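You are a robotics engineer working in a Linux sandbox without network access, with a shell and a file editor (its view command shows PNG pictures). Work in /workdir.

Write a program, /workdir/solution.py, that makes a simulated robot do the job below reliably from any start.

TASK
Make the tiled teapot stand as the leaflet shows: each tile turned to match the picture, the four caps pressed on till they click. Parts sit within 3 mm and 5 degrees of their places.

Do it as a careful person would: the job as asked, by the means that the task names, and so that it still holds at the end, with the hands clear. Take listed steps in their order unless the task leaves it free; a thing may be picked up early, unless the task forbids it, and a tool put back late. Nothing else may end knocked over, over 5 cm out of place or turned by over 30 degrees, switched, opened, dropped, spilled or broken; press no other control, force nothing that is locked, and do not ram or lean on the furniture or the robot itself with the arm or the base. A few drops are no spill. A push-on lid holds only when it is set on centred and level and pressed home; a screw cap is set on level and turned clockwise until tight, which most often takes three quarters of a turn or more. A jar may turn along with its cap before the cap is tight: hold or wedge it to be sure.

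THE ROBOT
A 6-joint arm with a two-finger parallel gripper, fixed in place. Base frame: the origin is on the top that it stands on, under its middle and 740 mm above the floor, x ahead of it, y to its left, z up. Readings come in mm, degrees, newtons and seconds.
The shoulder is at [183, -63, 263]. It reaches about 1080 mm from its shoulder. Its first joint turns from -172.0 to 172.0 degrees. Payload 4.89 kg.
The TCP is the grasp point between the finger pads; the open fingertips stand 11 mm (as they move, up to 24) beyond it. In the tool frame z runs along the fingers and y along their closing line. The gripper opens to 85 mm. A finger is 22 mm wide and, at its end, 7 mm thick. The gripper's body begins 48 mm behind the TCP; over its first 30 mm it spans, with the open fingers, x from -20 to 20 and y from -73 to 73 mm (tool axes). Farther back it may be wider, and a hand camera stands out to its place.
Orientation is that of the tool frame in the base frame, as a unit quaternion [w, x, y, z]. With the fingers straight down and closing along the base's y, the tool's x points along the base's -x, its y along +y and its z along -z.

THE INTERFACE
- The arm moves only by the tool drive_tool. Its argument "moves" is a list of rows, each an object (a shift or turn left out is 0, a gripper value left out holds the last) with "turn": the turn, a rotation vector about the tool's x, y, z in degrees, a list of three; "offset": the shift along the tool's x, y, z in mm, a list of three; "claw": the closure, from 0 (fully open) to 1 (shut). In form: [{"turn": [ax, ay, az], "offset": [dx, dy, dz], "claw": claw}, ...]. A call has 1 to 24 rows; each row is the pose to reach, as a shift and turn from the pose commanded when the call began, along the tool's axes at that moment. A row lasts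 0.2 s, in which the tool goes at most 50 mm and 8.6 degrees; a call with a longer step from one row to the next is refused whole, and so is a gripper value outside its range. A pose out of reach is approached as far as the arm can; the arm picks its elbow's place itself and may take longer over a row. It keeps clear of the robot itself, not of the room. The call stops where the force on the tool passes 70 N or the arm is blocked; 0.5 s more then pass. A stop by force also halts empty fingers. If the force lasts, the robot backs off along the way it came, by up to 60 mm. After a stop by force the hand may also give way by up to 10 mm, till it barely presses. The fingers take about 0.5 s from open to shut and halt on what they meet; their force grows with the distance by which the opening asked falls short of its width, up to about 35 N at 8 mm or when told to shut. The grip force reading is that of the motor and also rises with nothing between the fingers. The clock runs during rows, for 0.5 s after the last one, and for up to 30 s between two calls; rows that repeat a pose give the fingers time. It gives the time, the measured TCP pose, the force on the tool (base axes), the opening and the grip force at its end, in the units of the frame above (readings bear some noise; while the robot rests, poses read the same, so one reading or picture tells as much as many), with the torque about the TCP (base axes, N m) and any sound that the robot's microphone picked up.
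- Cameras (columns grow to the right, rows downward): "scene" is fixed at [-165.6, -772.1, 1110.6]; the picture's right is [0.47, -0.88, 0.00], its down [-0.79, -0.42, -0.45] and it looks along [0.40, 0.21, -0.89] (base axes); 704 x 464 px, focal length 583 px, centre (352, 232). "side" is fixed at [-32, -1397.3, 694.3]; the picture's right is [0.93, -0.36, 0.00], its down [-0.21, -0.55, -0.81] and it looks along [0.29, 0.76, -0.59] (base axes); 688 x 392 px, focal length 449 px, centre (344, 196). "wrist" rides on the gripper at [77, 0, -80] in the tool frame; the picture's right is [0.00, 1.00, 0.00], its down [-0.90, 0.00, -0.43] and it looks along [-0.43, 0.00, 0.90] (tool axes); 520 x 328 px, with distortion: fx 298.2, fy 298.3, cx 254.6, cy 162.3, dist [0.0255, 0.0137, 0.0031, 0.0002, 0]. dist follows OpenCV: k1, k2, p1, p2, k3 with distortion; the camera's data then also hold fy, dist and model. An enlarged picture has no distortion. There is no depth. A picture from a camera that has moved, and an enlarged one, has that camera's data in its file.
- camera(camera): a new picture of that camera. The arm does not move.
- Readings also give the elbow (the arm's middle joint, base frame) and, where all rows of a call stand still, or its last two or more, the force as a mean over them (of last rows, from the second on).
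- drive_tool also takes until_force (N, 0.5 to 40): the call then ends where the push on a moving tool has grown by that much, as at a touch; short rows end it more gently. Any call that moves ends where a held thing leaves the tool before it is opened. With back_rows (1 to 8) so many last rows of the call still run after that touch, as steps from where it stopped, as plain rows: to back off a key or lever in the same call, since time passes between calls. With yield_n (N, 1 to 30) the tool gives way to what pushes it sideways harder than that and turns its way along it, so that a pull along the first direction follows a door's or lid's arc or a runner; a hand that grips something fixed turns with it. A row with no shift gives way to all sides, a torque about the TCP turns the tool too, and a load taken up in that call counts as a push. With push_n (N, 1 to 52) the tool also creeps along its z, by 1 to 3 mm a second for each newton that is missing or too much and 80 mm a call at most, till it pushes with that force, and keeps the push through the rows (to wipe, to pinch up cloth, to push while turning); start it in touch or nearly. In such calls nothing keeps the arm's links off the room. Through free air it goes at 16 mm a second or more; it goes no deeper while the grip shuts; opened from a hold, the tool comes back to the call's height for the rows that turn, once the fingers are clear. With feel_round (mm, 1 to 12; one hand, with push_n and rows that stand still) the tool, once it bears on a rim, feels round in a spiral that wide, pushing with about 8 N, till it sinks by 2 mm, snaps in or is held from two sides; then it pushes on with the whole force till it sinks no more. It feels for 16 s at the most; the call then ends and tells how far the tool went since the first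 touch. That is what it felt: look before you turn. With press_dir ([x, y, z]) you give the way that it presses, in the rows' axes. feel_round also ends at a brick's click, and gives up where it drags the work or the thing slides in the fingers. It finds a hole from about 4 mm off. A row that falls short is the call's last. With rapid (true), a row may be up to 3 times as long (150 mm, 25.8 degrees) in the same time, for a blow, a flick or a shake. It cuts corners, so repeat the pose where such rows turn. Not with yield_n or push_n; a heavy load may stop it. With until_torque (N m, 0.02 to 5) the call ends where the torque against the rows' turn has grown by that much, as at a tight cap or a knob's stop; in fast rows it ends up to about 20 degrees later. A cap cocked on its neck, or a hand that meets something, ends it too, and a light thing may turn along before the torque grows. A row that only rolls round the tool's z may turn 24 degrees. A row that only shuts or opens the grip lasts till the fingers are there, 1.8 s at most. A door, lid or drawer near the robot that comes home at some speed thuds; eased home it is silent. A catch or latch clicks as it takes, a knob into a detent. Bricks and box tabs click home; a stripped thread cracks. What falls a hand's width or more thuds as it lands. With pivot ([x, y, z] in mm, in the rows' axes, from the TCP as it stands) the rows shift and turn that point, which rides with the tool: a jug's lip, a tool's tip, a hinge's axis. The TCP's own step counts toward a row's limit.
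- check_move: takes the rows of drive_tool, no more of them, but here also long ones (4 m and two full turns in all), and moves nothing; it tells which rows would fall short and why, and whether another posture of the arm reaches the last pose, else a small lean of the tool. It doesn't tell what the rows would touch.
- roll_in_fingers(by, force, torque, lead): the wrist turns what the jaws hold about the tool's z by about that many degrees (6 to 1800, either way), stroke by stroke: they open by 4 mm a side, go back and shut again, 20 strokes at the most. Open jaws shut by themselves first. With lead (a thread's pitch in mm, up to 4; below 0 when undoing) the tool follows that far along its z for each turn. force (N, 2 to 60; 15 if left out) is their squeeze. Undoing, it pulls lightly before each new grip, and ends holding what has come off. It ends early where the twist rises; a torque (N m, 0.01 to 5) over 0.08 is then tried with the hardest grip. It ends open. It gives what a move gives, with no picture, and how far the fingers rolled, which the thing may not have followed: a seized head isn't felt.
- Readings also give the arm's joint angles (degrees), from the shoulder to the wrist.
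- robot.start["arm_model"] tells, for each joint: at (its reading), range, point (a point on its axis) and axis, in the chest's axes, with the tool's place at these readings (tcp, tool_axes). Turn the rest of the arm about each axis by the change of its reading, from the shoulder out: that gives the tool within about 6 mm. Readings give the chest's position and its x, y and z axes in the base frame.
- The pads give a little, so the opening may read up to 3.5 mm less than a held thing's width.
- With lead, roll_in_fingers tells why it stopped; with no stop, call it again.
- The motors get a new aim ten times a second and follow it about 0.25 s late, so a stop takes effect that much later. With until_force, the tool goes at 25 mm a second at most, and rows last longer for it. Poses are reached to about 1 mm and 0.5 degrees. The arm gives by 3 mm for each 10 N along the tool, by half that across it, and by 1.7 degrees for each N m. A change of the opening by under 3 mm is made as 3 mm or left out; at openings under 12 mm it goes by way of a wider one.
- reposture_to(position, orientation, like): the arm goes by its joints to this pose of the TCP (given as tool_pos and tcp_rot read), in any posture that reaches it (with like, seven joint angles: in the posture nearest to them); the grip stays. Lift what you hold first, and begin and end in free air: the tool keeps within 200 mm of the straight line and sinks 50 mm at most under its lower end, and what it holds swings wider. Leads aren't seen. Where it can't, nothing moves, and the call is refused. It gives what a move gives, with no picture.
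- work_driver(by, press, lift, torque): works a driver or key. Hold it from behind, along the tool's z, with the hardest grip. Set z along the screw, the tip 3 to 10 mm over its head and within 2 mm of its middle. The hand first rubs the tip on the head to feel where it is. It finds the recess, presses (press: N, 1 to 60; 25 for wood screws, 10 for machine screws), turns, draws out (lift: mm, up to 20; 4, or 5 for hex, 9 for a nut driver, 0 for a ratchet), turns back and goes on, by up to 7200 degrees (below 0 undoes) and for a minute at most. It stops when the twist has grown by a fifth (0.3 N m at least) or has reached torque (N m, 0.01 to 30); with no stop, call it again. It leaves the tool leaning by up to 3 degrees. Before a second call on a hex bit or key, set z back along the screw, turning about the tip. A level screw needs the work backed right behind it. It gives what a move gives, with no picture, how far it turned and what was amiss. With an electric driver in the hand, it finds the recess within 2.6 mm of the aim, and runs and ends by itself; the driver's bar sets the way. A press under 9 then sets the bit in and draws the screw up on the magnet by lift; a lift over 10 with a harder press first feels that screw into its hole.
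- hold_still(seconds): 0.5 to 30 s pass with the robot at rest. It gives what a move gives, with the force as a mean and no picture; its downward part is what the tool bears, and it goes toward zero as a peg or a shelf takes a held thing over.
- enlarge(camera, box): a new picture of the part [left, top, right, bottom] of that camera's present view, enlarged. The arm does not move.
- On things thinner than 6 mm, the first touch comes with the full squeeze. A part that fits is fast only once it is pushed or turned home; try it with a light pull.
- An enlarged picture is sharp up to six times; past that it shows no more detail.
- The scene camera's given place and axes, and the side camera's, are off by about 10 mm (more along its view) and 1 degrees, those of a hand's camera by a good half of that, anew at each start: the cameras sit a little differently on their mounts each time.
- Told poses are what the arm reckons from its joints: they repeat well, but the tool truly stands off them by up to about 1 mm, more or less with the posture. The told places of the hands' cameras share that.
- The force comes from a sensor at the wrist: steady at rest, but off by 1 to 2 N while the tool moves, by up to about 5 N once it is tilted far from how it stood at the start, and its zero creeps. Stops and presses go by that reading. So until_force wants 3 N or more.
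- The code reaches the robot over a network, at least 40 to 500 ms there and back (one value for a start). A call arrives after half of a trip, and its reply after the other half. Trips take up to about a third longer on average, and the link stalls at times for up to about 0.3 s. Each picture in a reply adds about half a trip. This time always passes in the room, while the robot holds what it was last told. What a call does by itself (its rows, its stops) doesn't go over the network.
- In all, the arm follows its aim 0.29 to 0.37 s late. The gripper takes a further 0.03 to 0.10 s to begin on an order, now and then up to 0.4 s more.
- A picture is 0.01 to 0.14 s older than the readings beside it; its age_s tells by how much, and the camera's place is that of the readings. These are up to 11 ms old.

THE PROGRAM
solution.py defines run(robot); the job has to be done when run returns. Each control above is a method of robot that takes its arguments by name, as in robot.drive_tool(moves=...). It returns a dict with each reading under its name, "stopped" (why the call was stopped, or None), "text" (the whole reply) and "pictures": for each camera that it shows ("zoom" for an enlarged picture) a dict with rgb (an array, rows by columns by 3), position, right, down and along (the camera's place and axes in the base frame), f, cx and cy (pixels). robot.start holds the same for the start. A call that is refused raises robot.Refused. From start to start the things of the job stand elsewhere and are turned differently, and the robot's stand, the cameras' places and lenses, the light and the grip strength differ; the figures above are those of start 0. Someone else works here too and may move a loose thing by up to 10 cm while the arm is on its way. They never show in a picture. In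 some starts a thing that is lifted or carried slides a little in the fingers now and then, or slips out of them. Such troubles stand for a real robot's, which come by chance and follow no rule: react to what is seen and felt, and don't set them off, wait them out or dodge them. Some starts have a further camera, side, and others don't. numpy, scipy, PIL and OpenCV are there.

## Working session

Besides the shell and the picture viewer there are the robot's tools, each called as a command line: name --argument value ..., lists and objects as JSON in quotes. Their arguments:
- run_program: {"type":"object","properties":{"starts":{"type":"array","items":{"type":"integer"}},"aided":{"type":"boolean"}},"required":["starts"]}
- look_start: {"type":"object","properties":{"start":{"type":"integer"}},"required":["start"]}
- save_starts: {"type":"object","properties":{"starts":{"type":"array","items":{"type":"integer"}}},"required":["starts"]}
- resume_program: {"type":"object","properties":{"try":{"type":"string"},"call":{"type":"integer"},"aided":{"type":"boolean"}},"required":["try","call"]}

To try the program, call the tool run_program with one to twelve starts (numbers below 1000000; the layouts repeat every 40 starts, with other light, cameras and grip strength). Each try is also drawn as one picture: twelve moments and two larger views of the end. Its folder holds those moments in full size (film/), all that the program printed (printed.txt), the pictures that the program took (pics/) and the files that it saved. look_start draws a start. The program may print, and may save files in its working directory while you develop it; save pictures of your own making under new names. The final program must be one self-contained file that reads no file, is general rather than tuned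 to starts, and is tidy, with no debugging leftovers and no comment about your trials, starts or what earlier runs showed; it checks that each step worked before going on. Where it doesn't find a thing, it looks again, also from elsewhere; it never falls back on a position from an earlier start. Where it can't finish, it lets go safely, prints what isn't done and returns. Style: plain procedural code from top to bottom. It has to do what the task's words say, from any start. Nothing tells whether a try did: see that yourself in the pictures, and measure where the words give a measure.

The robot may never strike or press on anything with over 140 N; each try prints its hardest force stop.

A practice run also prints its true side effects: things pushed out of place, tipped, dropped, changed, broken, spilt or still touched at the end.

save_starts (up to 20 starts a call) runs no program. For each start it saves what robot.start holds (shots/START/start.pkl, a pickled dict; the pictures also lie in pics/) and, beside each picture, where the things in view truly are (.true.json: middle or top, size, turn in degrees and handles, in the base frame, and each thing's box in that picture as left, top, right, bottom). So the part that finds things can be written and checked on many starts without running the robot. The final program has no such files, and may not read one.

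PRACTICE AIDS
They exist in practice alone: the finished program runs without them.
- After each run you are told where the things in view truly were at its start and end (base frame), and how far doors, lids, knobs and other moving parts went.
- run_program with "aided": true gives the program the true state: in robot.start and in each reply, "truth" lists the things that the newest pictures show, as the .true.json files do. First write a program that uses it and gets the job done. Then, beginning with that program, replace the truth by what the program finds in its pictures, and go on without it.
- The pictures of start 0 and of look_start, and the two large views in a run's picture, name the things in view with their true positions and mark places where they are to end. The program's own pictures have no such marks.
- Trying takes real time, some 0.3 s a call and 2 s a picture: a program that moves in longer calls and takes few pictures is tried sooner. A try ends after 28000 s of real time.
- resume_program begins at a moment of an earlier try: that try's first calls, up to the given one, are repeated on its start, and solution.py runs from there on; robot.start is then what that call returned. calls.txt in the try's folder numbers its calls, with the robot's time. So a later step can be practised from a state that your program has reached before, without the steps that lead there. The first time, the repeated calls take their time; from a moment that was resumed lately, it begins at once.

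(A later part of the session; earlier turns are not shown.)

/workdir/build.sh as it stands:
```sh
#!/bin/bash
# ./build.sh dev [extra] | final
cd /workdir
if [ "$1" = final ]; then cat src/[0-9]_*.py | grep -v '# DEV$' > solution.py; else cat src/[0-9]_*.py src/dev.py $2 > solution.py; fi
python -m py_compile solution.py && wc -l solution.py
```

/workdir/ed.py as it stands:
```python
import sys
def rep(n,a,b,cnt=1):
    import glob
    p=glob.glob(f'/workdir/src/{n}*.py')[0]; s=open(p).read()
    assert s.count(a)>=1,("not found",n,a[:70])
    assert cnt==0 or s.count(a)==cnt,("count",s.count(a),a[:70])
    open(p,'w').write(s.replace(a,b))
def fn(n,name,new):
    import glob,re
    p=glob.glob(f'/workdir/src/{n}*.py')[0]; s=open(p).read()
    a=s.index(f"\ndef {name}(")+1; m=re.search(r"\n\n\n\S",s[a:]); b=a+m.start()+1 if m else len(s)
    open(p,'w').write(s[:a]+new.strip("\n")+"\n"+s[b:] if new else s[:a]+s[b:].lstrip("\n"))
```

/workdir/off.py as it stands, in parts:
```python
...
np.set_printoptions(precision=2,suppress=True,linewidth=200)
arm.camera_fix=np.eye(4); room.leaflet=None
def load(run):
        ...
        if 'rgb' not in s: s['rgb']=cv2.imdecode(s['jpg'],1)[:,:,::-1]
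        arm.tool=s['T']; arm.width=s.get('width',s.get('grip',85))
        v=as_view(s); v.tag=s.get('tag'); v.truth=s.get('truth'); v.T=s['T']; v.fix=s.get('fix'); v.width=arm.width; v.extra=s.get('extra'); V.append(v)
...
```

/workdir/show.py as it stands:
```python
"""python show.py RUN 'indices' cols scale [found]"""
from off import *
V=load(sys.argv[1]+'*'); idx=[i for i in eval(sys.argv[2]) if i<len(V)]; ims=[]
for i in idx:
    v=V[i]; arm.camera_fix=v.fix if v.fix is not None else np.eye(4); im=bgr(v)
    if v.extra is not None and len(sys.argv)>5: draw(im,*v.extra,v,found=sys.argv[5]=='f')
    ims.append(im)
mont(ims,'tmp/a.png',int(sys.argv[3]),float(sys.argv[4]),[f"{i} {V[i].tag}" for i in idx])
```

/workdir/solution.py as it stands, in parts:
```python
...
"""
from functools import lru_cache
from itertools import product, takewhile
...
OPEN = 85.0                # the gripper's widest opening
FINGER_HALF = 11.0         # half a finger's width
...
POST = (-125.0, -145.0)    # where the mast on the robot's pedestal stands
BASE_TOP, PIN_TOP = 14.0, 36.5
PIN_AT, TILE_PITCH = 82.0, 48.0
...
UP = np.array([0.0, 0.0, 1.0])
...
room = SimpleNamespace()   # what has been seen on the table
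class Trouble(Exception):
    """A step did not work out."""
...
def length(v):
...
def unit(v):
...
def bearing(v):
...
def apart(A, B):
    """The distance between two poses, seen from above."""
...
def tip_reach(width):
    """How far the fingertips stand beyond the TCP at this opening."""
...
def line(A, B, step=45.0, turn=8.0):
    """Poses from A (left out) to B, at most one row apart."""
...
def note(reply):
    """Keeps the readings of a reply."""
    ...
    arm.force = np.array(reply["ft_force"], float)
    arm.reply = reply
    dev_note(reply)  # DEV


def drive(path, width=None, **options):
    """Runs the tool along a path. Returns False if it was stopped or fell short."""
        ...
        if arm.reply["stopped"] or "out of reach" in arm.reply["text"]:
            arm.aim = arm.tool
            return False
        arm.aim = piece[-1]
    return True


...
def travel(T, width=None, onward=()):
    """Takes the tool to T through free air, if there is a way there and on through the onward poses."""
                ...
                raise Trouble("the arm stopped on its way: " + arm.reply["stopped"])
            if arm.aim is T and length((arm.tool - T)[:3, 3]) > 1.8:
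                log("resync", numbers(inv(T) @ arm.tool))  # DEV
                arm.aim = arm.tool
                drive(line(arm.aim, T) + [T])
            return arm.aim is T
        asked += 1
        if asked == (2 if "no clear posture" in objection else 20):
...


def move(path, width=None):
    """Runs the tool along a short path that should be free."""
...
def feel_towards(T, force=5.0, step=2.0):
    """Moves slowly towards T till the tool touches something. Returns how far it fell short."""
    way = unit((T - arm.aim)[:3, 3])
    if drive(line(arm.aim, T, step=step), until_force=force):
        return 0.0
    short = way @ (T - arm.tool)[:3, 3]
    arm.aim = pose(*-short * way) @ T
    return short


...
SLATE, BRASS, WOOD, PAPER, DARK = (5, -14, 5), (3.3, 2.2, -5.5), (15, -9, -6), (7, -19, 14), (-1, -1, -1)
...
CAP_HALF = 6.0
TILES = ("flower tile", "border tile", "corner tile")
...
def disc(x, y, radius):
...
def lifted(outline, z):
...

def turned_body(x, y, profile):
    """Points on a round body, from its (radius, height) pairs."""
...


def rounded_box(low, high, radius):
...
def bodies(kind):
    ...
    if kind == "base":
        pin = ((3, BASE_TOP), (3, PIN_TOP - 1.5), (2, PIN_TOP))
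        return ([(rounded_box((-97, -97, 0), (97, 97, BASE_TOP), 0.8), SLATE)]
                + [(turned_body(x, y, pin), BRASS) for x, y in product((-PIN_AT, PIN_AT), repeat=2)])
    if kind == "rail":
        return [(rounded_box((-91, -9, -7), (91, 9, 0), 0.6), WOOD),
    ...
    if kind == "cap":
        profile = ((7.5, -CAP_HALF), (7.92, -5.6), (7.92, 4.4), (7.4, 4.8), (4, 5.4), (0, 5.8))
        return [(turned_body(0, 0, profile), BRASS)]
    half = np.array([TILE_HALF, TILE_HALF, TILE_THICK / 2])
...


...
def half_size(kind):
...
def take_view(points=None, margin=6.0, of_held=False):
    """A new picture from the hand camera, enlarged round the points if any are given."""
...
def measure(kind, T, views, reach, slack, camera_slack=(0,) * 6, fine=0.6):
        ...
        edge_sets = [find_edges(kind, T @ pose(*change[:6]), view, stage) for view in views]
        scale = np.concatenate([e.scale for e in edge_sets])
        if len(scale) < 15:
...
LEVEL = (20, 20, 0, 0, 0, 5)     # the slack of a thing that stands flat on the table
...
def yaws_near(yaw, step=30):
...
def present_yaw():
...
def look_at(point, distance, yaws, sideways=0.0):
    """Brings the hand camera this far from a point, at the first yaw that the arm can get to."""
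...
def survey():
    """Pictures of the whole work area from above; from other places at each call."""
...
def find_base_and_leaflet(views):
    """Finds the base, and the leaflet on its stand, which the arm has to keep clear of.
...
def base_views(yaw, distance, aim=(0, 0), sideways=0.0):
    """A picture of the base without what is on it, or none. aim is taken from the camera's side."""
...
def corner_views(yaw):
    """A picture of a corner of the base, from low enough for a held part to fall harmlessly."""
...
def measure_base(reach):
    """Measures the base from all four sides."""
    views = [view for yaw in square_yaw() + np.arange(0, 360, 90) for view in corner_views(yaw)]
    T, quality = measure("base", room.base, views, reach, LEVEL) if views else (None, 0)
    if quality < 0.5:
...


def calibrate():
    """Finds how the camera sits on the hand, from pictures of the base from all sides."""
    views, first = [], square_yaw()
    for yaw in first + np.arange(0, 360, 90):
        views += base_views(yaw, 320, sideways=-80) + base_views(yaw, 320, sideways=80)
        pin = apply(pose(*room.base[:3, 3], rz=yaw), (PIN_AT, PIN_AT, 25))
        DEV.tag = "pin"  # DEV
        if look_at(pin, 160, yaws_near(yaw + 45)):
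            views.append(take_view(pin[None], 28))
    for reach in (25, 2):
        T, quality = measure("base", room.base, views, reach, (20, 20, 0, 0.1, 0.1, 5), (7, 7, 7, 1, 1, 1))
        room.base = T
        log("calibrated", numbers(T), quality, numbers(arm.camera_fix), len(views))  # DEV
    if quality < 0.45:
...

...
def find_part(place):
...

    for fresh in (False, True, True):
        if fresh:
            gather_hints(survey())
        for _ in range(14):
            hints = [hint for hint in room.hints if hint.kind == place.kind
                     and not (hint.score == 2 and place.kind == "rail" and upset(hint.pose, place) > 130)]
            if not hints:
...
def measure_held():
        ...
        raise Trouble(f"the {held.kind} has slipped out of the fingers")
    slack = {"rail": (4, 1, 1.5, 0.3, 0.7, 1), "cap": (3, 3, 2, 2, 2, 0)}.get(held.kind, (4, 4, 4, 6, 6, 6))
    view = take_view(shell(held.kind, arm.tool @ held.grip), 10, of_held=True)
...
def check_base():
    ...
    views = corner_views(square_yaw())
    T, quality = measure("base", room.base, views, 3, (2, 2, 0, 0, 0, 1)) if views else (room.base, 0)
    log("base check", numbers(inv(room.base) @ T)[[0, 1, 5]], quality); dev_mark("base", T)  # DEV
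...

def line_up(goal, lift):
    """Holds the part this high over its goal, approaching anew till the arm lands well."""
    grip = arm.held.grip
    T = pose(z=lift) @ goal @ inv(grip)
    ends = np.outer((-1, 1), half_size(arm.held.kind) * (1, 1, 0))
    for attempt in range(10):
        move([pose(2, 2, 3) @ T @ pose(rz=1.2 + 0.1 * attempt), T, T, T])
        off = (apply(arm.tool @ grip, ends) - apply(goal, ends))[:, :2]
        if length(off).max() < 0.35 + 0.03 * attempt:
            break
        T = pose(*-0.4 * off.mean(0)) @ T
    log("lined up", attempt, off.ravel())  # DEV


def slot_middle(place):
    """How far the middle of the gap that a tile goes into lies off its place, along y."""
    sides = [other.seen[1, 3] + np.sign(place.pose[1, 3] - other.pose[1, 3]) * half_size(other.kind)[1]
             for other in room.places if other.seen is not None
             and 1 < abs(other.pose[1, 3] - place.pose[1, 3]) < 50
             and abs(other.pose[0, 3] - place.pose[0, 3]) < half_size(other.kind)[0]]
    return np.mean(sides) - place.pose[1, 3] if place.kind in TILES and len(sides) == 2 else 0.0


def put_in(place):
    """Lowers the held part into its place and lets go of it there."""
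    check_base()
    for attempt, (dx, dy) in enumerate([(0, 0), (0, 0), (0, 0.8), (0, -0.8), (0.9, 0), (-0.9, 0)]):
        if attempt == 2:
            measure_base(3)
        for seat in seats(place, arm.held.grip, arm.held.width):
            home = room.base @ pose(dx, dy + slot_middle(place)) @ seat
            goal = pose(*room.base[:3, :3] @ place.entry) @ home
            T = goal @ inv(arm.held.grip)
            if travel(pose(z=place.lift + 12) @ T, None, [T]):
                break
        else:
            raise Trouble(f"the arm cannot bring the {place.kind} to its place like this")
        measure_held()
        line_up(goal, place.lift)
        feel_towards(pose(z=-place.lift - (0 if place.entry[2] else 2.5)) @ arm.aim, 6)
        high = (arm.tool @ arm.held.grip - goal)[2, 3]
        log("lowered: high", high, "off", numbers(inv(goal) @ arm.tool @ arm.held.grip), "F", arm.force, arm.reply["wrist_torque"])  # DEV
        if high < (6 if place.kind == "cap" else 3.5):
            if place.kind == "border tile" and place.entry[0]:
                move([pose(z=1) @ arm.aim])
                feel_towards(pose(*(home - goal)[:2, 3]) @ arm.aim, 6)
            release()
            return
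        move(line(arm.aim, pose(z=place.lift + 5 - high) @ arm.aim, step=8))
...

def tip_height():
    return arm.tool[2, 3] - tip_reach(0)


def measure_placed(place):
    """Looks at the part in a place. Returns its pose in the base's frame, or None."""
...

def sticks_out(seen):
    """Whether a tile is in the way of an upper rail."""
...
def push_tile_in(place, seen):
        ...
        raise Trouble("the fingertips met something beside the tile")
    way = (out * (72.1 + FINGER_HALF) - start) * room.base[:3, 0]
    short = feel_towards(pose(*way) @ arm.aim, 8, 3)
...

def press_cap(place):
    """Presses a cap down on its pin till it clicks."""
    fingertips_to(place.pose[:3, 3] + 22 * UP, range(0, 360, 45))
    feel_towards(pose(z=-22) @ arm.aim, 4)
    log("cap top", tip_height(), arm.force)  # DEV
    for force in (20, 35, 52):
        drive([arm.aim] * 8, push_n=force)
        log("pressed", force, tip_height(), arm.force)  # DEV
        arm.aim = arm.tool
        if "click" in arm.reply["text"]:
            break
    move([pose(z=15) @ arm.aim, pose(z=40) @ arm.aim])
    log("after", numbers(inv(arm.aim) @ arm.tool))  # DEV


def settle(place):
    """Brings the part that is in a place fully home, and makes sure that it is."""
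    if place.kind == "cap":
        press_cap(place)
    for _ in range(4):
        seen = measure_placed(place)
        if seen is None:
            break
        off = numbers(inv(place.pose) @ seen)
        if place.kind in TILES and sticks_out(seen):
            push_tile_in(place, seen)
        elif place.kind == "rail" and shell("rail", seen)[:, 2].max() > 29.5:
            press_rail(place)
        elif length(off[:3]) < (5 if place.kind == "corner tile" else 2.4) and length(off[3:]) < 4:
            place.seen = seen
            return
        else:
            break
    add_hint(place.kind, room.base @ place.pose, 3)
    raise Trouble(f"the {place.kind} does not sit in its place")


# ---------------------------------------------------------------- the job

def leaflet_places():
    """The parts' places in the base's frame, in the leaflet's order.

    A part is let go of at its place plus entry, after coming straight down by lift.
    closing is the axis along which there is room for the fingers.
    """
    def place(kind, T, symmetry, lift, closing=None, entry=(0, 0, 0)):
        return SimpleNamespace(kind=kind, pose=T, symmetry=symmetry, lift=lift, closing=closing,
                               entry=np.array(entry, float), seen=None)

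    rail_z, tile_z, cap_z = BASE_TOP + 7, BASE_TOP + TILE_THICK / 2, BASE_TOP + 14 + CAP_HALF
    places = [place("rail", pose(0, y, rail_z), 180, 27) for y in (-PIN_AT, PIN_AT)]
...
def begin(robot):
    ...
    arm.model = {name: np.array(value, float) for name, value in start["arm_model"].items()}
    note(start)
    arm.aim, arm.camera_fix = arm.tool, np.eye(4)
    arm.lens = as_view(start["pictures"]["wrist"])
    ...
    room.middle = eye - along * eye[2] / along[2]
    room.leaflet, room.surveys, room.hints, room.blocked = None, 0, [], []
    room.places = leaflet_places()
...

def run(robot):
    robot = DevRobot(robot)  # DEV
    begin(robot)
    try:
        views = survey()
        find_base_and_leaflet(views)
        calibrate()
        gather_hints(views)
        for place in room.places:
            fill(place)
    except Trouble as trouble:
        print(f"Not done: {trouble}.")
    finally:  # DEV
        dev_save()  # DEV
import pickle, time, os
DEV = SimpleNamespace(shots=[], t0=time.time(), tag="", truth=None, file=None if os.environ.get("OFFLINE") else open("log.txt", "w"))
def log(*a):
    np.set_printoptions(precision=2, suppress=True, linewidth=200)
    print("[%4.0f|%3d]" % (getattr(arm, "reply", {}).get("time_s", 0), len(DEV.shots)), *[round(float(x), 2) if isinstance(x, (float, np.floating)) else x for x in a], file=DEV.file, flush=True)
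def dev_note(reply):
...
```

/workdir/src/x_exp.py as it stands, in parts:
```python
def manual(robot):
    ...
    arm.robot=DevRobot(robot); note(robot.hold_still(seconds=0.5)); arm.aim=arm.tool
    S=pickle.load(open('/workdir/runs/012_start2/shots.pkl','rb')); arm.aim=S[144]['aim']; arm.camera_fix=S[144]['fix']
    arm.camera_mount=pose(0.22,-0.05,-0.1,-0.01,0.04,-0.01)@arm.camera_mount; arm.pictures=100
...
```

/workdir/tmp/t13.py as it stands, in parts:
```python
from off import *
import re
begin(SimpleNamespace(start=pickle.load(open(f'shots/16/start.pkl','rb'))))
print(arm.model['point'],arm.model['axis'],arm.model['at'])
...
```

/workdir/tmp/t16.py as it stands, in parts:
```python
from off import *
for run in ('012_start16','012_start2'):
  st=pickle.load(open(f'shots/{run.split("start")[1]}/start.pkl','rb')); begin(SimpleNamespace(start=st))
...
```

```bash
cd /workdir && cat > tmp/t17.py <<'E'
from off import *
from scipy.optimize import least_squares
places=leaflet_places()
for run,B,first in (('012_start16',pose(329.74,-536.54,0,-.07,.1,4.37),160),('012_start2',pose(343.63,-536.78,0,-0.05,-0.12,-1.87),178)):
    V=load(run); fix0=arm.camera_fix=V[first].fix
    U=[v for v in V[first:] if v.tag in('base','placed')]
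    print(run,len(U),'fix',numbers(fix0))
    P=places[2:11]
    for it in range(2):
        Ts=[measure(p.kind,B@p.pose,U,3,(3,3,3,1,1,3))[0] for p in P] if it==0 else Ts
        E=[[find_edges(p.kind,T,v,1.0) for v in U] for p,T in zip(P,Ts)]
        def f(x): return np.concatenate([edge_misses(e,T,np.r_[x[6+4*k:9+4*k],0,0,x[9+4*k],x[:6]]) for k,(e,T) in enumerate(zip(E,Ts))])
        Ts=[pose(*T[:2,3],20.5,rz=heading(T)) for T in Ts]
        r=least_squares(lambda x:np.r_[f(x),x[8::4]*1000],np.zeros(42),loss='soft_l1',f_scale=.2)
        arm.camera_fix=arm.camera_fix@pose(*r.x[:6]); Ts=[T@pose(*r.x[6+4*k:9+4*k],0,0,r.x[9+4*k]) for k,T in enumerate(Ts)]
        print(' fix',numbers(arm.camera_fix),'rms',np.median(np.abs(f(r.x*0)))) 
    fix1=arm.camera_fix; np.save(f'tmp/fix_{run}.npy',fix1)
    M=inv(V[30].T)@V[30].told
    for pt in ((0,0,20),(64,0,20),(0,0,80),(-50,0,220)): print('  change at',pt,apply(M@fix1@inv(fix0)@inv(M),pt)-pt)
    # per-view residual shift of tiles / base
    for v in U[:14]:
        d=[numbers(inv(B)@measure(p.kind,T,[v],1.5,(2,2,0,0,0,0))[0]@inv(T)@B)[:2] for p,T in zip(P,Ts)]; d=[x for x in d if np.abs(x).max()>1e-6]
        for p in places: hide(v,shell(p.kind,B@p.pose))
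        T,q=measure('base',B,[v],3,(2,2,0,0,0,0))
        print('  ',v.tag,round(heading(inv(B)@v.T)),'tiles',np.median(d,0),'base',numbers(inv(B)@T)[:2],round(q,2))
    for p,T in zip(P,Ts): print((inv(B)@T-p.pose)[:2,3],end='')
    print()
E
time python tmp/t17.py
```

```text
012_start16 20 fix [-2.13  0.07  1.3  -0.04  0.16 -0.18]
 fix [-2.52  0.47  1.37 -0.    0.19 -0.18] rms 0.11096454411934847
 fix [-2.5   0.51  1.33  0.    0.18 -0.2 ] rms 0.11023318440739245
  change at (0, 0, 20) [-0.33 -0.34 -0.1 ]
  change at (64, 0, 20) [-0.33 -0.36 -0.15]
  change at (0, 0, 80) [-0.28 -0.33 -0.1 ]
  change at (-50, 0, 220) [-0.17 -0.3  -0.06]
   base 90 tiles [-0.18  0.1 ] base [-0.1   0.09] 0.68
   base 90 tiles [-0.2   0.11] base [-0.14  0.13] 0.72
   base 180 tiles [0.11 0.2 ] base [ 0.19 -0.11] 0.77
   base -90 tiles [ 0.19 -0.29] base [ 0.45 -0.23] 0.83
   base 0 tiles [0.   0.06] base [-0.03 -0.27] 0.73
   base 0 tiles [-0.01  0.01] base [ 0.08 -0.13] 0.75
   base 90 tiles [-0.02  0.15] base [0.   0.13] 0.63
   base 180 tiles [0.12 0.05] base [ 0.2  -0.25] 0.79
   base -90 tiles [-0.2  0.2] base [0.2  0.14] 0.83
   placed 45 tiles [-0.02 -0.4 ] base [-0.23 -0.47] 0.36
   base 0 tiles [-0.04 -0.1 ] base [ 0.01 -0.26] 0.78
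   base 0 tiles [ 0.09 -0.1 ] base [ 0.17 -0.26] 0.74
   base 90 tiles [-0.02  0.01] base [0.02 0.02] 0.83
   base 179 tiles [0.27 0.21] base [ 0.45 -0.08] 0.84
[ 0.39 -0.58][ 0.86 -0.22][ 0.59 -1.39][0.92 0.2 ][ 0.27 -0.11][0.89 0.84][0.83 0.15][ 0.6 -1. ][ 0.6  -0.15]
012_start2 25 fix [-5.37 -1.16  4.56 -0.13  0.18 -0.11]
 fix [-5.59 -0.51  4.56 -0.04  0.18 -0.27] rms 0.10352903531841279
 fix [-5.57 -0.5   4.54 -0.04  0.17 -0.27] rms 0.10262848490750508
  change at (0, 0, 20) [-0.44 -0.14 -0.18]
  change at (64, 0, 20) [-0.44 -0.3  -0.27]
  change at (0, 0, 80) [-0.35 -0.22 -0.18]
  change at (-50, 0, 220) [-0.15 -0.29 -0.11]
   base 90 tiles [-0.07  0.22] base [-0.24  0.05] 0.7
   base 90 tiles [0.07 0.01] base [-0.2  -0.04] 0.83
   base 180 tiles [-0.01 -0.02] base [ 0.05 -0.43] 0.73
   base -90 tiles [-0.    0.15] base [0.19 0.34] 0.76
   base 0 tiles [0.07 0.28] base [-0.18  0.35] 0.79
   placed 45 tiles [-0.22 -0.24] base [-0.53 -0.25] 0.37
   base 0 tiles [ 0.14 -0.  ] base [-0.11  0.02] 0.77
   base 0 tiles [0.05 0.  ] base [-0.07  0.22] 0.79
   base 90 tiles [-0.08 -0.15] base [-0.33  0.1 ] 0.58
   base -180 tiles [0.01 0.16] base [-0.01 -0.26] 0.66
   base -90 tiles [-0.05 -0.07] base [0.24 0.01] 0.84
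   placed 135 tiles [ 0.46 -0.4 ] base [-0.6  -0.46] 0.28
   base 90 tiles [-0.09 -0.29] base [-0.43 -0.05] 0.74
   base 90 tiles [-0.   -0.12] base [-0.31 -0.12] 0.84
[-0.32  0.09][0.09 0.45][-0.21 -0.21][-0.2  -0.11][-0.39  0.28][0.13 0.01][-0.01  0.81][-0.31 -0.11][-0.05 -1.28]
real	0m18.256s
user	0m19.341s
sys	0m1.601s
```

```bash
cd /workdir && cat > tmp/t18.py <<'E'
from off import *
import off
from scipy.optimize import least_squares
places=leaflet_places()
for run,B,first in (('012_start16',pose(329.74,-536.54,0,-.07,.1,4.37),160),('012_start2',pose(343.63,-536.78,0,-0.05,-0.12,-1.87),178)):
    V=load(run); fix1=np.load(f'tmp/fix_{run}.npy'); M=inv(V[30].T)@V[30].told
    far=[v for v in V[:26] if v.tag=='base']; pins=[v for v in V[:26] if v.tag=='pin']; cor=[v for v in V[first:] if v.tag=='base'][1:5]
    arm.camera_fix=fix1
    for v in cor:
        for p in places: hide(v,shell(p.kind,B@p.pose))
    for name,U in (('far',far),('far+pins',far+pins),('far+cor',far+cor),('pins',pins),('cor',cor)):
        arm.camera_fix=fix1; T=B
        for _ in range(2): T,q=measure('base',T,U,2,(20,20,0,.1,.1,5),(7,7,7,1,1,1) if 'far' in name else (7,7,0,0,0,0))
        print(name,round(q,2),numbers(inv(B)@T)[[0,1,5]],*[apply(M@arm.camera_fix@inv(fix1)@inv(M),pt)-pt for pt in ((0,0,20),(64,0,20),(-50,0,220))])
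    # residual by edge class with the tile calibration
    arm.camera_fix=fix1; T,q=measure('base',B,far+pins+cor,2,(20,20,0,.1,.1,5))
    for name,U in (('far',far),('pins',pins),('cor',cor)):
        E=[find_edges('base',T,v,.8) for v in U]; m=edge_misses(E,T,np.zeros(12)); P=np.vstack([e.points for e in E]); O=np.vstack([e.outward for e in E])
        edge=np.abs(P[:,:2]).max(1)>95
        for n,s in (('bottom up',edge&(P[:,2]<2)&(O[:,1]<-.5)),('bottom side',edge&(P[:,2]<2)&(O[:,1]>-.5)),('top side',edge&(P[:,2]>12)&(O[:,1]<.5)),('top down',edge&(P[:,2]>12)&(O[:,1]>.5)),('pin foot',~edge&(P[:,2]<14.5)),('pin side',~edge&(P[:,2]>15)&(P[:,2]<34)),('pin top',~edge&(P[:,2]>34.9))):
            if s.sum()>5: print(f'   {name} {n} n={s.sum()} {np.median(m[s]):.2f}',end=';')
        print()
E
time python tmp/t18.py
```

```text
far 0.7 [-0.06 -0.02  0.01] [-0.19 -0.33 -0.07] [-0.19 -0.35 -0.16] [0.09 0.08 0.01]
far+pins 0.7 [-0. -0.  0.] [0.33 0.33 0.09] [0.33 0.35 0.14] [0.17 0.3  0.05]
far+cor 0.71 [-0.04 -0.05  0.02] [-0.16  0.05 -0.07] [-0.16  0.05 -0.16] [0.12 0.2  0.  ]
pins 0.71 [ 0.08  0.03 -0.02] [0.42 0.36 0.2 ] [0.42 0.36 0.2 ] [0.42 0.36 0.2 ]
cor 0.75 [ 0.09 -0.08  0.11] [-0.08  0.08 -0.04] [-0.08  0.08 -0.04] [-0.08  0.08 -0.04]
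   far bottom up n=411 0.08;   far bottom side n=61 -0.38;   far top side n=866 -0.25;   far top down n=445 -0.19;   far pin foot n=164 0.84;   far pin side n=587 0.47;   far pin top n=144 0.23;
   pins bottom up n=165 0.38;   pins pin foot n=41 0.06;   pins pin side n=160 0.22;   pins pin top n=40 0.04;
   cor bottom up n=208 -0.11;   cor top side n=100 -0.07;
far 0.77 [-0.07 -0.01 -0.01] [ 0.31 -0.12  0.16] [0.31 0.02 0.22] [0.13 0.21 0.12]
far+pins 0.76 [-0.   -0.01  0.  ] [0.45 0.13 0.19] [0.44 0.29 0.28] [0.15 0.29 0.11]
far+cor 0.78 [-0.07 -0.    0.01] [0.31 0.1  0.16] [0.31 0.26 0.22] [0.13 0.29 0.12]
pins 0.67 [0.09 0.03 0.19] [ 0.36 -0.11  0.17] [ 0.36 -0.11  0.17] [ 0.36 -0.11  0.17]
cor 0.8 [-0.08  0.03  0.2 ] [0.09 0.1  0.04] [0.09 0.1  0.04] [0.09 0.1  0.04]
   far bottom up n=467 0.05;   far top side n=921 -0.24;   far top down n=380 -0.04;   far pin foot n=178 0.72;   far pin side n=589 0.30;   far pin top n=150 0.17;
   pins bottom up n=153 0.33;   pins pin foot n=44 -0.00;   pins pin side n=160 0.16;   pins pin top n=44 -0.09;
   cor bottom up n=206 0.11;   cor top side n=101 -0.15;
real	0m8.137s
user	0m6.725s
sys	0m1.616s
```

```bash
cd /workdir && python show.py 013 '[1,3,4,19,21,22,23,24,27]' 3 1.1 f
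```

```text
(no output)
```

View /workdir/tmp/a.png

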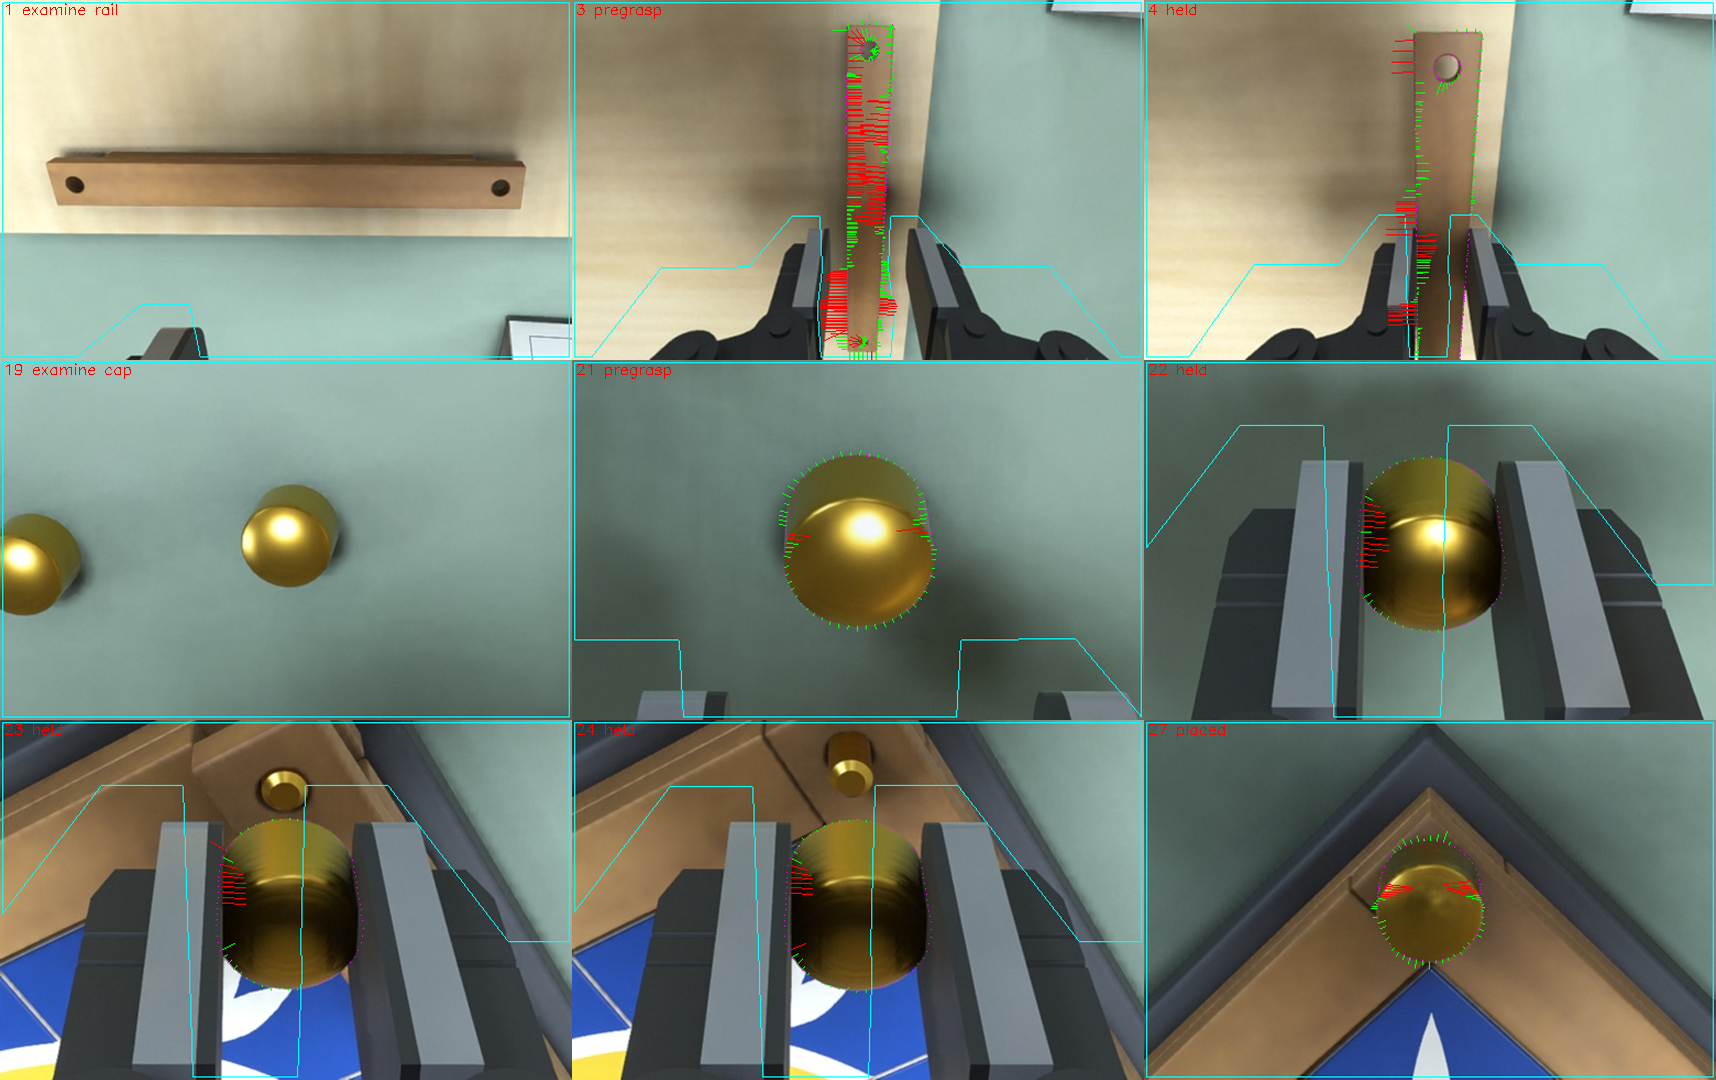

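```bash
cd /workdir && sed -i "s/        arm.tool=s\['T'\]; arm.width/        arm.camera_fix=s['fix'] if s.get('fix') is not None else np.eye(4); arm.tool=s['T']; arm.width/" off.py && python - <<'E'
from ed import *
# --- motion
rep(1,'''            if arm.aim is T and length((arm.tool - T)[:3, 3]) > 1.8:
                log("resync", numbers(inv(T) @ arm.tool))  # DEV
                arm.aim = arm.tool
                drive(line(arm.aim, T) + [T])
            return arm.aim is T
''','''            arrived = arm.aim is T
            if arrived and (arm.adrift or length((arm.tool - T)[:3, 3]) > 1.8):
                anchor()
            return arrived
''')
rep(1,'''            arm.aim = arm.tool
            return False
        arm.aim = piece[-1]
    return True
''','''            arm.aim, arm.adrift = arm.tool, True
            return False
        arm.aim = piece[-1]
    return True


def anchor():
    """Gives the robot its aim anew, in free air, after a stop or a push has shifted it."""
    log("anchor", numbers(inv(arm.aim) @ arm.tool))  # DEV
    x, y, z, w = Rotation.from_matrix(arm.aim[:3, :3]).as_quat().tolist()
    try:
        note(arm.robot.reposture_to(position=arm.aim[:3, 3].tolist(), orientation=[w, x, y, z],
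                                    like=arm.angles.tolist()))
        arm.adrift = False
    except arm.robot.Refused:
        log("anchor refused")  # DEV
        T, arm.aim = arm.aim, arm.tool
        drive(line(arm.aim, T) + [T])
    log("anchored", numbers(inv(arm.aim) @ arm.tool))  # DEV
''')
rep(1,'''    way = unit((T - arm.aim)[:3, 3])
''','''    way, adrift = unit((T - arm.aim)[:3, 3]), arm.adrift
''')
rep(1,'''    arm.aim = pose(*-short * way) @ T
    return short
''','''    arm.aim, arm.adrift = pose(*-short * way) @ T, adrift
    return short


def push_down(force, **options):
    """Lets the tool push along its fingers with this force."""
    drive([arm.aim] * 6, push_n=force, **options)
    arm.aim, arm.adrift = arm.tool, True
''')
rep(1,'''    arm.reply = reply
''','''    arm.reply = reply
    arm.clicks += len(re.findall("^heard:.*(snap|click)", reply["text"], re.MULTILINE))
''')
rep(1,"from functools import","import re\nfrom functools import")
rep(1,"BASE_TOP, PIN_TOP = 14.0, 36.5","BASE_TOP = 14.0")
# --- shapes
rep(2,'''        pin = ((3, BASE_TOP), (3, PIN_TOP - 1.5), (2, PIN_TOP))
        return ([(rounded_box((-97, -97, 0), (97, 97, BASE_TOP), 0.8), SLATE)]
                + [(turned_body(x, y, pin), BRASS) for x, y in product((-PIN_AT, PIN_AT), repeat=2)])
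''','''        return [(rounded_box((-97, -97, 0), (97, 97, BASE_TOP), 0.8), SLATE)]
''')
fn(2,'turned_body','')
rep(2,"[(turned_body(0, 0, profile), BRASS)]","[(np.vstack([lifted(disc(0, 0, radius), z) for radius, z in profile]), BRASS)]")
rep(2,"((7.5, -CAP_HALF), (7.92, -5.6), (7.92, 4.4), (7.4, 4.8), (4, 5.4), (0, 5.8))","((7.6, -CAP_HALF), (7.95, -5.6), (7.95, 4.5), (7.5, 4.9), (4, 5.6), (0, CAP_HALF))")
# --- look
fn(5,'calibrate','''
def calibrate():
    """Finds how the camera sits on the hand, from pictures of the base from all sides."""
    far, near = [], []
    for yaw in square_yaw() + np.arange(0, 360, 90):
        far += base_views(yaw, 320, sideways=-80) + base_views(yaw, 320, sideways=80)
        near += corner_views(yaw)
    for views, reach, camera_slack in ((far + near, 25, (7, 7, 7, 1, 1, 1)), (near, 1.5, (1, 1, 0, 0, 0, 0))):
        room.base, quality = measure("base", room.base, views, reach, LEVEL, camera_slack)
        log("calibrated", numbers(room.base), quality, numbers(arm.camera_fix), len(views))  # DEV
        if quality < 0.45:
            raise Trouble("the pictures of the base do not agree")
''')
rep(5,'''    T, quality = measure("base", room.base, views, reach, LEVEL) if views else (None, 0)''','''    T, quality = measure("base", room.base, views, reach, LEVEL)''')
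rep(3,'''        scale = np.concatenate([e.scale for e in edge_sets])''','''        scale = np.concatenate([[]] + [e.scale for e in edge_sets])''')
rep(6,''' if views else (room.base, 0)''','')
rep(5,'''    for fresh in (False, True, True):
        if fresh:''','''    for search in range(3):
        if search:''')
rep(5,'''            hints = [hint for hint in room.hints if hint.kind == place.kind
                     and not (hint.score == 2 and place.kind == "rail" and upset(hint.pose, place) > 130)]''','''            hints = [hint for hint in room.hints if hint.kind == place.kind]
            if place.kind == "rail" and search < 2:
                hints = [hint for hint in hints if hint.score != 2 or upset(hint.pose, place) < 130]''')
# --- handle
rep(6,'''    slack = {"rail": (4, 1, 1.5, 0.3, 0.7, 1), "cap": (3, 3, 2, 2, 2, 0)}''','''    slack = {"rail": (4, 0.1, 0.1, 0.1, 0.15, 0.1), "cap": (2, 2, 0.1, 0.5, 0.5, 0)}''')
fn(6,'line_up','''
def line_up(goal, lift):
    """Holds the part this high over its goal, approaching anew if the arm lands badly."""
    grip = arm.held.grip
    T = pose(z=lift) @ goal @ inv(grip)
    ends = np.outer((-1, 1), half_size(arm.held.kind) * (1, 1, 0))
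    for attempt in range(3):
        move([pose(2, 2, 3) @ T @ pose(rz=1.2 + 0.1 * attempt), T, T])
        off = (apply(arm.tool @ grip, ends) - apply(goal, ends))[:, :2]
        if length(off).max() < 0.65:
            break
    log("lined up", attempt, off.ravel())  # DEV


def lower(place, goal):
    """Lowers the held part to its goal, feeling round for the pins if it bears on them."""
    def height():
        log("lowered", numbers(inv(goal) @ arm.tool @ arm.held.grip), "F", arm.force, arm.reply["wrist_torque"])  # DEV
        return (arm.tool @ arm.held.grip - goal)[2, 3]

    line_up(goal, place.lift)
    feel_towards(pose(z=-place.lift - (0 if place.entry[2] else 2.5)) @ arm.aim)
    home = 6 if place.kind == "cap" else place.lift / 4
    for width in () if place.kind in TILES else (2.5, 2, 4):
        if height() > home:
            push_down(8, feel_round=width)
    if height() < -1:
        move([pose(z=-height()) @ arm.aim])
    return height() < home
''')
fn(6,'put_in','''
def put_in(place):
    """Lowers the held part into its place and lets go of it there."""
    check_base()
    for attempt, dy in enumerate((0, 0.6, -0.6, 0, 1.1, -1.1) if place.kind in TILES else (0, 0, 0, 0)):
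        if attempt == 3:
            measure_base(3)
        for seat in seats(place, arm.held.grip, arm.held.width):
            home = room.base @ pose(y=dy + slot_middle(place)) @ seat
            goal = pose(*room.base[:3, :3] @ place.entry) @ home
            T = goal @ inv(arm.held.grip)
            if travel(pose(z=place.lift + 12) @ T, None, [T]):
                break
        else:
            raise Trouble(f"the arm cannot bring the {place.kind} to its place like this")
        measure_held()
        if lower(place, goal):
            if place.kind == "border tile" and place.entry[0]:
                move([pose(z=1) @ arm.aim])
                feel_towards(pose(*(home - goal)[:2, 3]) @ arm.aim)
            release()
            return
        move(line(arm.aim, pose(z=12) @ arm.aim, step=6))
    raise Trouble(f"the {place.kind} does not go into its place")
''')
fn(6,'measure_placed','''
def measure_placed(place, views):
    """The pose in the base's frame at which the views show the part in a place, or None."""
    slack = {"rail": (0.3, 0.1, 4, 0.3, 3, 0.05), "cap": (0.3, 0.3, 3, 1, 1, 0)}.get(place.kind, (5, 5, 0.2, 1, 1, 4))
    guesses = [room.base @ pose(x) @ place.pose for x in np.unique(np.linspace(0, place.entry[0], 3))]
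    T, quality = max((measure(place.kind, T, views, 4, slack) for T in guesses), key=lambda fit: fit[1])
    log("placed", place.kind, (inv(room.base) @ T - place.pose)[:3, 3], numbers(inv(room.base @ place.pose) @ T)[3:], "q", quality); dev_mark(place.kind, T)  # DEV
    return inv(room.base) @ T if quality > (0.6 if place.kind in TILES else 0.5) else None


def look_at_placed(place):
    """Looks closely at the part in a place. Returns its pose in the base's frame, or None."""
    DEV.tag = "placed"  # DEV
    home = room.base @ place.pose
    yaw = present_yaw() if place.kind in TILES else bearing((home - room.base)[:2, 3])
    for turn in (0, 50, -50):
        if look_at(home[:3, 3], 190, yaws_near(yaw + turn)):
            seen = measure_placed(place, [take_view(shell(place.kind, home), 18)])
            if seen is not None:
                return seen
    return None


def sits_well(place, seen, tolerance=2.4):
    off = numbers(inv(place.pose) @ seen)
    return length(off[:3]) < tolerance and length(off[3:]) < 4
''')
fn(6,'press_cap','''
def press_cap(place):
    """Presses a cap down on its pin, harder and harder, till it clicks."""
    for _ in range(2):
        if arm.clicks:
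            return
        fingertips_to(place.pose[:3, 3] + 22 * UP, range(0, 360, 45))
        if not 5 < feel_towards(pose(z=-22) @ arm.aim, 4) < 12:
            raise Trouble("the cap is not felt on its pin")
        log("cap top", tip_height(), arm.force)  # DEV
        for force in (18, 30, 42, 52):
            if not arm.clicks:
                push_down(force)
                log("pressed", force, tip_height(), arm.force)  # DEV
        move(line(arm.aim, pose(z=45) @ arm.aim, step=10))
    if not arm.clicks:
        raise Trouble("the cap does not click")
''')
fn(6,'settle','''
def settle(place):
    """Brings the part that is in a place fully home, and makes sure that it is."""
    place.seen = None
    add_hint(place.kind, room.base @ place.pose, 3)
    if place.kind == "cap":
        press_cap(place)
    for _ in range(4):
        seen = look_at_placed(place)
        if seen is None:
            break
        if place.kind in TILES and sticks_out(seen) and sits_well(place, seen, 25):
            push_tile_in(place, seen)
        elif place.kind == "rail" and shell("rail", seen)[:, 2].max() > 29.7:
            press_rail(place)
        elif sits_well(place, seen):
            place.seen = seen
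            room.hints = [hint for hint in room.hints if apart(hint.pose, room.base @ seen) > 10]
            return
        else:
            break
    raise Trouble(f"the {place.kind} does not sit in its place")


def review():
    """Looks over the tiles and rails that are in, and settles any that has shifted."""
    DEV.tag = "review"  # DEV
    views = [take_view(shell("base", room.base)) for yaw in square_yaw() + np.array([0, 180])
             if look_at(apply(room.base, 27 * UP), 250, yaws_near(yaw))]
    for place in room.places:
        if place.seen is not None and place.kind != "cap":
            seen = measure_placed(place, views)
            if seen is None or not sits_well(place, seen) or place.kind in TILES and sticks_out(seen, place):
                settle(place)
''')
fn(6,'sticks_out','''
def sticks_out(seen, place):
    """Whether a tile is in the way of an upper rail that is still to come."""
    return any(other.kind == "rail" and other.seen is None
               and (shell(place.kind, seen)[:, 0] * np.sign(other.pose[0, 3])).max() > 72.7 for other in room.places)
''')
rep(6,"sticks_out(seen) and","sticks_out(seen, place) and")
rep(6,"(72.1 + FINGER_HALF)","(71.9 + FINGER_HALF)")
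rep(6,'''def tip_height():
    return arm.tool[2, 3] - tip_reach(0)


''','')
open('src/dev.py','a').write("def tip_height(): return arm.tool[2, 3] - tip_reach(0)\n")
# --- main
rep(7,'''    note(start)
''','''    arm.clicks, arm.adrift = 0, False
    note(start)
''')
fn(7,'fill','''
def next_step():
    """Does the next thing that the leaflet asks for. Returns False when nothing is left."""
    let_go()
    if room.plan is None:
        views = survey()
        find_base_and_leaflet(views)
        calibrate()
        gather_hints(views)
    place = next((place for place in room.places if place.seen is None), None)
    log("=====", place and place.kind, place and place.pose[:2, 3], dev_state())  # DEV
    if place is None or place.entry[2]:     # the tiles have to be right before an upper rail goes on
        review()
    if place is not None:
        fetch(place)
        arm.clicks = 0
        put_in(place)
        settle(place)
    return place is not None


def withdraw(start):
    """Takes the empty hand well clear of the stand."""
    try:
        let_go()
        if not travel(start, OPEN):
            look_at(room.middle, 430, yaws_near(present_yaw()))
    except (Trouble, arm.robot.Refused) as trouble:
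        print(f"Not done: taking the hand away, as {trouble}.")
''')
fn(7,'run','''
def run(robot):
    robot = DevRobot(robot)  # DEV
    begin(robot)
    start, failures, busy = arm.tool, 0, True
    dev_begin(robot)  # DEV
    while busy and failures < 8 and room.surveys < 12:
        try:
            busy, failures = next_step(), 0
        except (Trouble, robot.Refused) as trouble:
            failures += 1
            print(f"A step failed: {trouble}.")
            log("TROUBLE", trouble)  # DEV
        finally:  # DEV
            dev_save()  # DEV
    withdraw(start)
    missing = [place.kind for place in room.places if place.seen is None]
    print("Not done: " + ", ".join(missing or ["the last check"]) if busy else "The stand is finished.")
''')
rep(7,"room.leaflet, room.surveys, room.hints, room.blocked = None, 0, [], []","room.leaflet, room.plan, room.surveys, room.hints, room.blocked = None, None, 0, [], []")
open('src/dev.py','a').write('''DEV.resume = None
def dev_begin(robot):
    if DEV.resume: dev_resume(robot.robot, *DEV.resume)
_begin = begin
def begin(robot):
    if DEV.resume:
        robot = SimpleNamespace(start=pickle.load(open("/workdir/shots/%d/start.pkl" % (int(DEV.resume[0].split("start")[1]) % 40), "rb")))
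    _begin(robot)
''')
E
sed -i 's/^arm.camera_fix=np.eye(4); room/arm.clicks=0; arm.camera_fix=np.eye(4); room/' off.py; ./build.sh dev; python -m pyflakes solution.py 2>/dev/null | head
```

```text
1508 solution.py
```

run_program --starts '[0,9]' --aided true

```text
start 0: the program crashed; ended at 631 s after 397 calls; force stops 0; side effects: none; picture: runs/014_start0/film.png
truly, at the start (base frame, mm): slate base middle [341.0, -581.0, 18.0], turned -98.0 degrees; flower tile middle [321.0, -348.0, 16.0], turned -174.0 degrees; border tile middle [220.0, -174.0, 16.0], turned -2.0 degrees; corner tile middle [459.0, -262.0, 14.0], turned 127.0 degrees; border tile middle [287.0, -189.0, 16.0], turned -1.0 degrees; corner tile middle [220.0, -260.0, 16.0], turned 2.0 degrees; border tile middle [443.0, -361.0, 16.0], turned -10.0 degrees; corner tile middle [326.0, -256.0, 16.0], turned -15.0 degrees; border tile middle [397.0, -124.0, 14.0], turned 64.0 degrees; corner tile middle [220.0, -346.0, 16.0], turned -178.0 degrees; frame rail middle [268.0, -841.0, 16.0], turned -93.0 degrees; frame rail middle [313.0, -949.0, 16.0], turned -81.0 degrees; frame rail middle [376.0, -846.0, 16.0], turned -93.0 degrees; frame rail middle [428.0, -849.0, 16.0], turned -93.0 degrees; corner cap middle [243.0, -720.0, 15.0], turned -6.0 degrees; corner cap middle [94.0, -863.0, 6.0], turned -66.0 degrees
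truly, at the end (base frame, mm): slate base middle [151.0, -457.0, 18.0], turned -136.0 degrees; flower tile middle [151.0, -458.0, 21.0], turned 134.0 degrees; border tile middle [250.0, -71.0, 16.0], turned -23.0 degrees; corner tile middle [458.0, -248.0, 11.0], turned 104.0 degrees; border tile middle [117.0, -424.0, 21.0], turned -136.0 degrees; corner tile middle [220.0, -152.0, 16.0], turned -19.0 degrees; border tile middle [393.0, -325.0, 16.0], turned -31.0 degrees; corner tile middle [321.0, -185.0, 16.0], turned -36.0 degrees; border tile middle [434.0, -87.0, 14.0], turned 43.0 degrees; corner tile middle [190.0, -232.0, 16.0], turned 161.0 degrees; frame rail middle [94.0, -398.0, 21.0], turned -136.0 degrees; frame rail middle [208.0, -516.0, 21.0], turned -136.0 degrees; frame rail middle [376.0, -846.0, 16.0], turned -93.0 degrees; frame rail middle [428.0, -849.0, 16.0], turned -93.0 degrees; corner cap middle [243.0, -720.0, 15.0], turned -6.0 degrees; corner cap middle [94.0, -863.0, 6.0], turned -66.0 degrees
: the arm stopped on its way: stopped in row 5: the held thing left the tool; the commanded pose is now the measured one.
  return _methods._mean(a, axis=axis, dtype=dtype,
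  ret = ret.dtype.type(ret / rcount)
Traceback (most recent call last):
  File "solution.py", line 1448, in run
    busy, failures = next_step(), 0
                     ~~~~~~~~~^^
  File "solution.py", line 1424, in next_step
    fetch(place)
    ~~~~~^^^^^^^
  File "solution.py", line 1159, in fetch
    if pick_up(place, *find_part(place)):
                       ~~~~~~~~~^^^^^^^
  File "solution.py", line 940, in find_part
    found = examine(place.kind, hint)
  File "solution.py", line 911, in examine
    T, quality = measure_loose(kind, rough, views)
                 ~~~~~~~~~~~~~^^^^^^^^^^^^^^^^^^^^
  File "solution.py", line 889, in measure_loose
    fits = [measure(kind, rough @ lie, views, 6, slack) for lie, slack in ways_to_lie(kind)]
            ~~~~~~~^^^^^^^^^^^^^^^^^^^^^^^^^^^^^^^^^^^^
  File "solution.py", line 629, in measure
    edge_sets = [find_edges(kind, T @ pose(*change[:6]), view, stage) for view in views]
                 ~~~~~~~~~~^^^^^^^^^^^^^^^^^^^^^^^^^^^^^^^^^^^^^^^^^^
  File "solution.py", line 592, in find_edges
    light = sum(sample(soft, track + 2 * k * step * along[:, None]) for k in range(-2, 3))
  File "solution.py", line 592, in <genexpr>
    light = sum(sample(soft, track + 2 * k * step * along[:, None]) for k in range(-2, 3))
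                ~~~~~~^^^^^^^^^^^^^^^^^^^^^^^^^^^^^^^^^^^^^^^^^^^^^
  File "solution.py", line 535, in sample
    return cv2.remap(image, pixels.astype(np.float32), None, cv2.INTER_LINEAR, borderMode=cv2.BORDER_REPLICATE)
           ~~~~~~~~~^^^^^^^^^^^^^^^^^^^^^^^^^^^^^^^^^^^^^^^^^^^^^^^^^^^^^^^^^^^^^^^^^^^^^^^^^^^^^^^^^^^^^^^^^^^
cv2.error: OpenCV(4.12.0) /io/opencv/modules/imgproc/src/imgwarp.cpp:1703: error: (-215:Assertion failed) !_map1.empty() in function 'remap'

start 9: the program ran to its end; ended at 1142 s after 798 calls; force stops 0; side effects: none; picture: runs/014_start9/film.png
truly, at the start (base frame, mm): slate base middle [296.0, -566.0, 18.0], turned -80.0 degrees; flower tile middle [314.0, -377.0, 16.0], turned 42.0 degrees; border tile middle [220.0, -174.0, 16.0], turned -2.0 degrees; corner tile middle [400.0, -260.0, 16.0], turned -92.0 degrees; border tile middle [310.0, -174.0, 16.0], turned -86.0 degrees; corner tile middle [220.0, -260.0, 16.0], turned 2.0 degrees; border tile middle [455.0, -326.0, 14.0], turned 80.0 degrees; corner tile middle [312.0, -287.0, 16.0], turned -83.0 degrees; border tile middle [380.0, -190.0, 16.0], turned 118.0 degrees; corner tile middle [220.0, -346.0, 16.0], turned -178.0 degrees; frame rail middle [207.0, -699.0, 9.0], turned -179.0 degrees; frame rail middle [291.0, -838.0, 16.0], turned 61.0 degrees; frame rail middle [379.0, -846.0, 16.0], turned -91.0 degrees; frame rail middle [431.0, -846.0, 16.0], turned -91.0 degrees; corner cap middle [92.0, -778.0, 6.0], turned 95.0 degrees; corner cap middle [31.0, -891.0, 6.0], turned -105.0 degrees
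truly, at the end (base frame, mm): slate base middle [296.0, -566.0, 18.0], turned -80.0 degrees; flower tile middle [296.0, -567.0, 21.0], turned 10.0 degrees; border tile middle [305.0, -615.0, 21.0], turned 10.0 degrees; corner tile middle [257.0, -623.0, 21.0], turned 10.0 degrees; border tile middle [343.0, -558.0, 21.0], turned 100.0 degrees; corner tile middle [240.0, -527.0, 21.0], turned -80.0 degrees; border tile middle [249.0, -575.0, 21.0], turned -80.0 degrees; corner tile middle [335.0, -511.0, 21.0], turned -170.0 degrees; border tile middle [288.0, -520.0, 21.0], turned -170.0 degrees; corner tile middle [352.0, -606.0, 21.0], turned 100.0 degrees; frame rail middle [281.0, -486.0, 21.0], turned -170.0 degrees; frame rail middle [311.0, -647.0, 21.0], turned 10.0 degrees; frame rail middle [377.0, -552.0, 21.0], turned -80.0 degrees; frame rail middle [215.0, -581.0, 21.0], turned -80.0 degrees; corner cap middle [230.0, -662.0, 35.0], turned 90.0 degrees; corner cap middle [362.0, -471.0, 35.0], turned -139.0 degrees
A step failed: row 1 steps farther than a row can; nothing moved.
The stand is finished.
```

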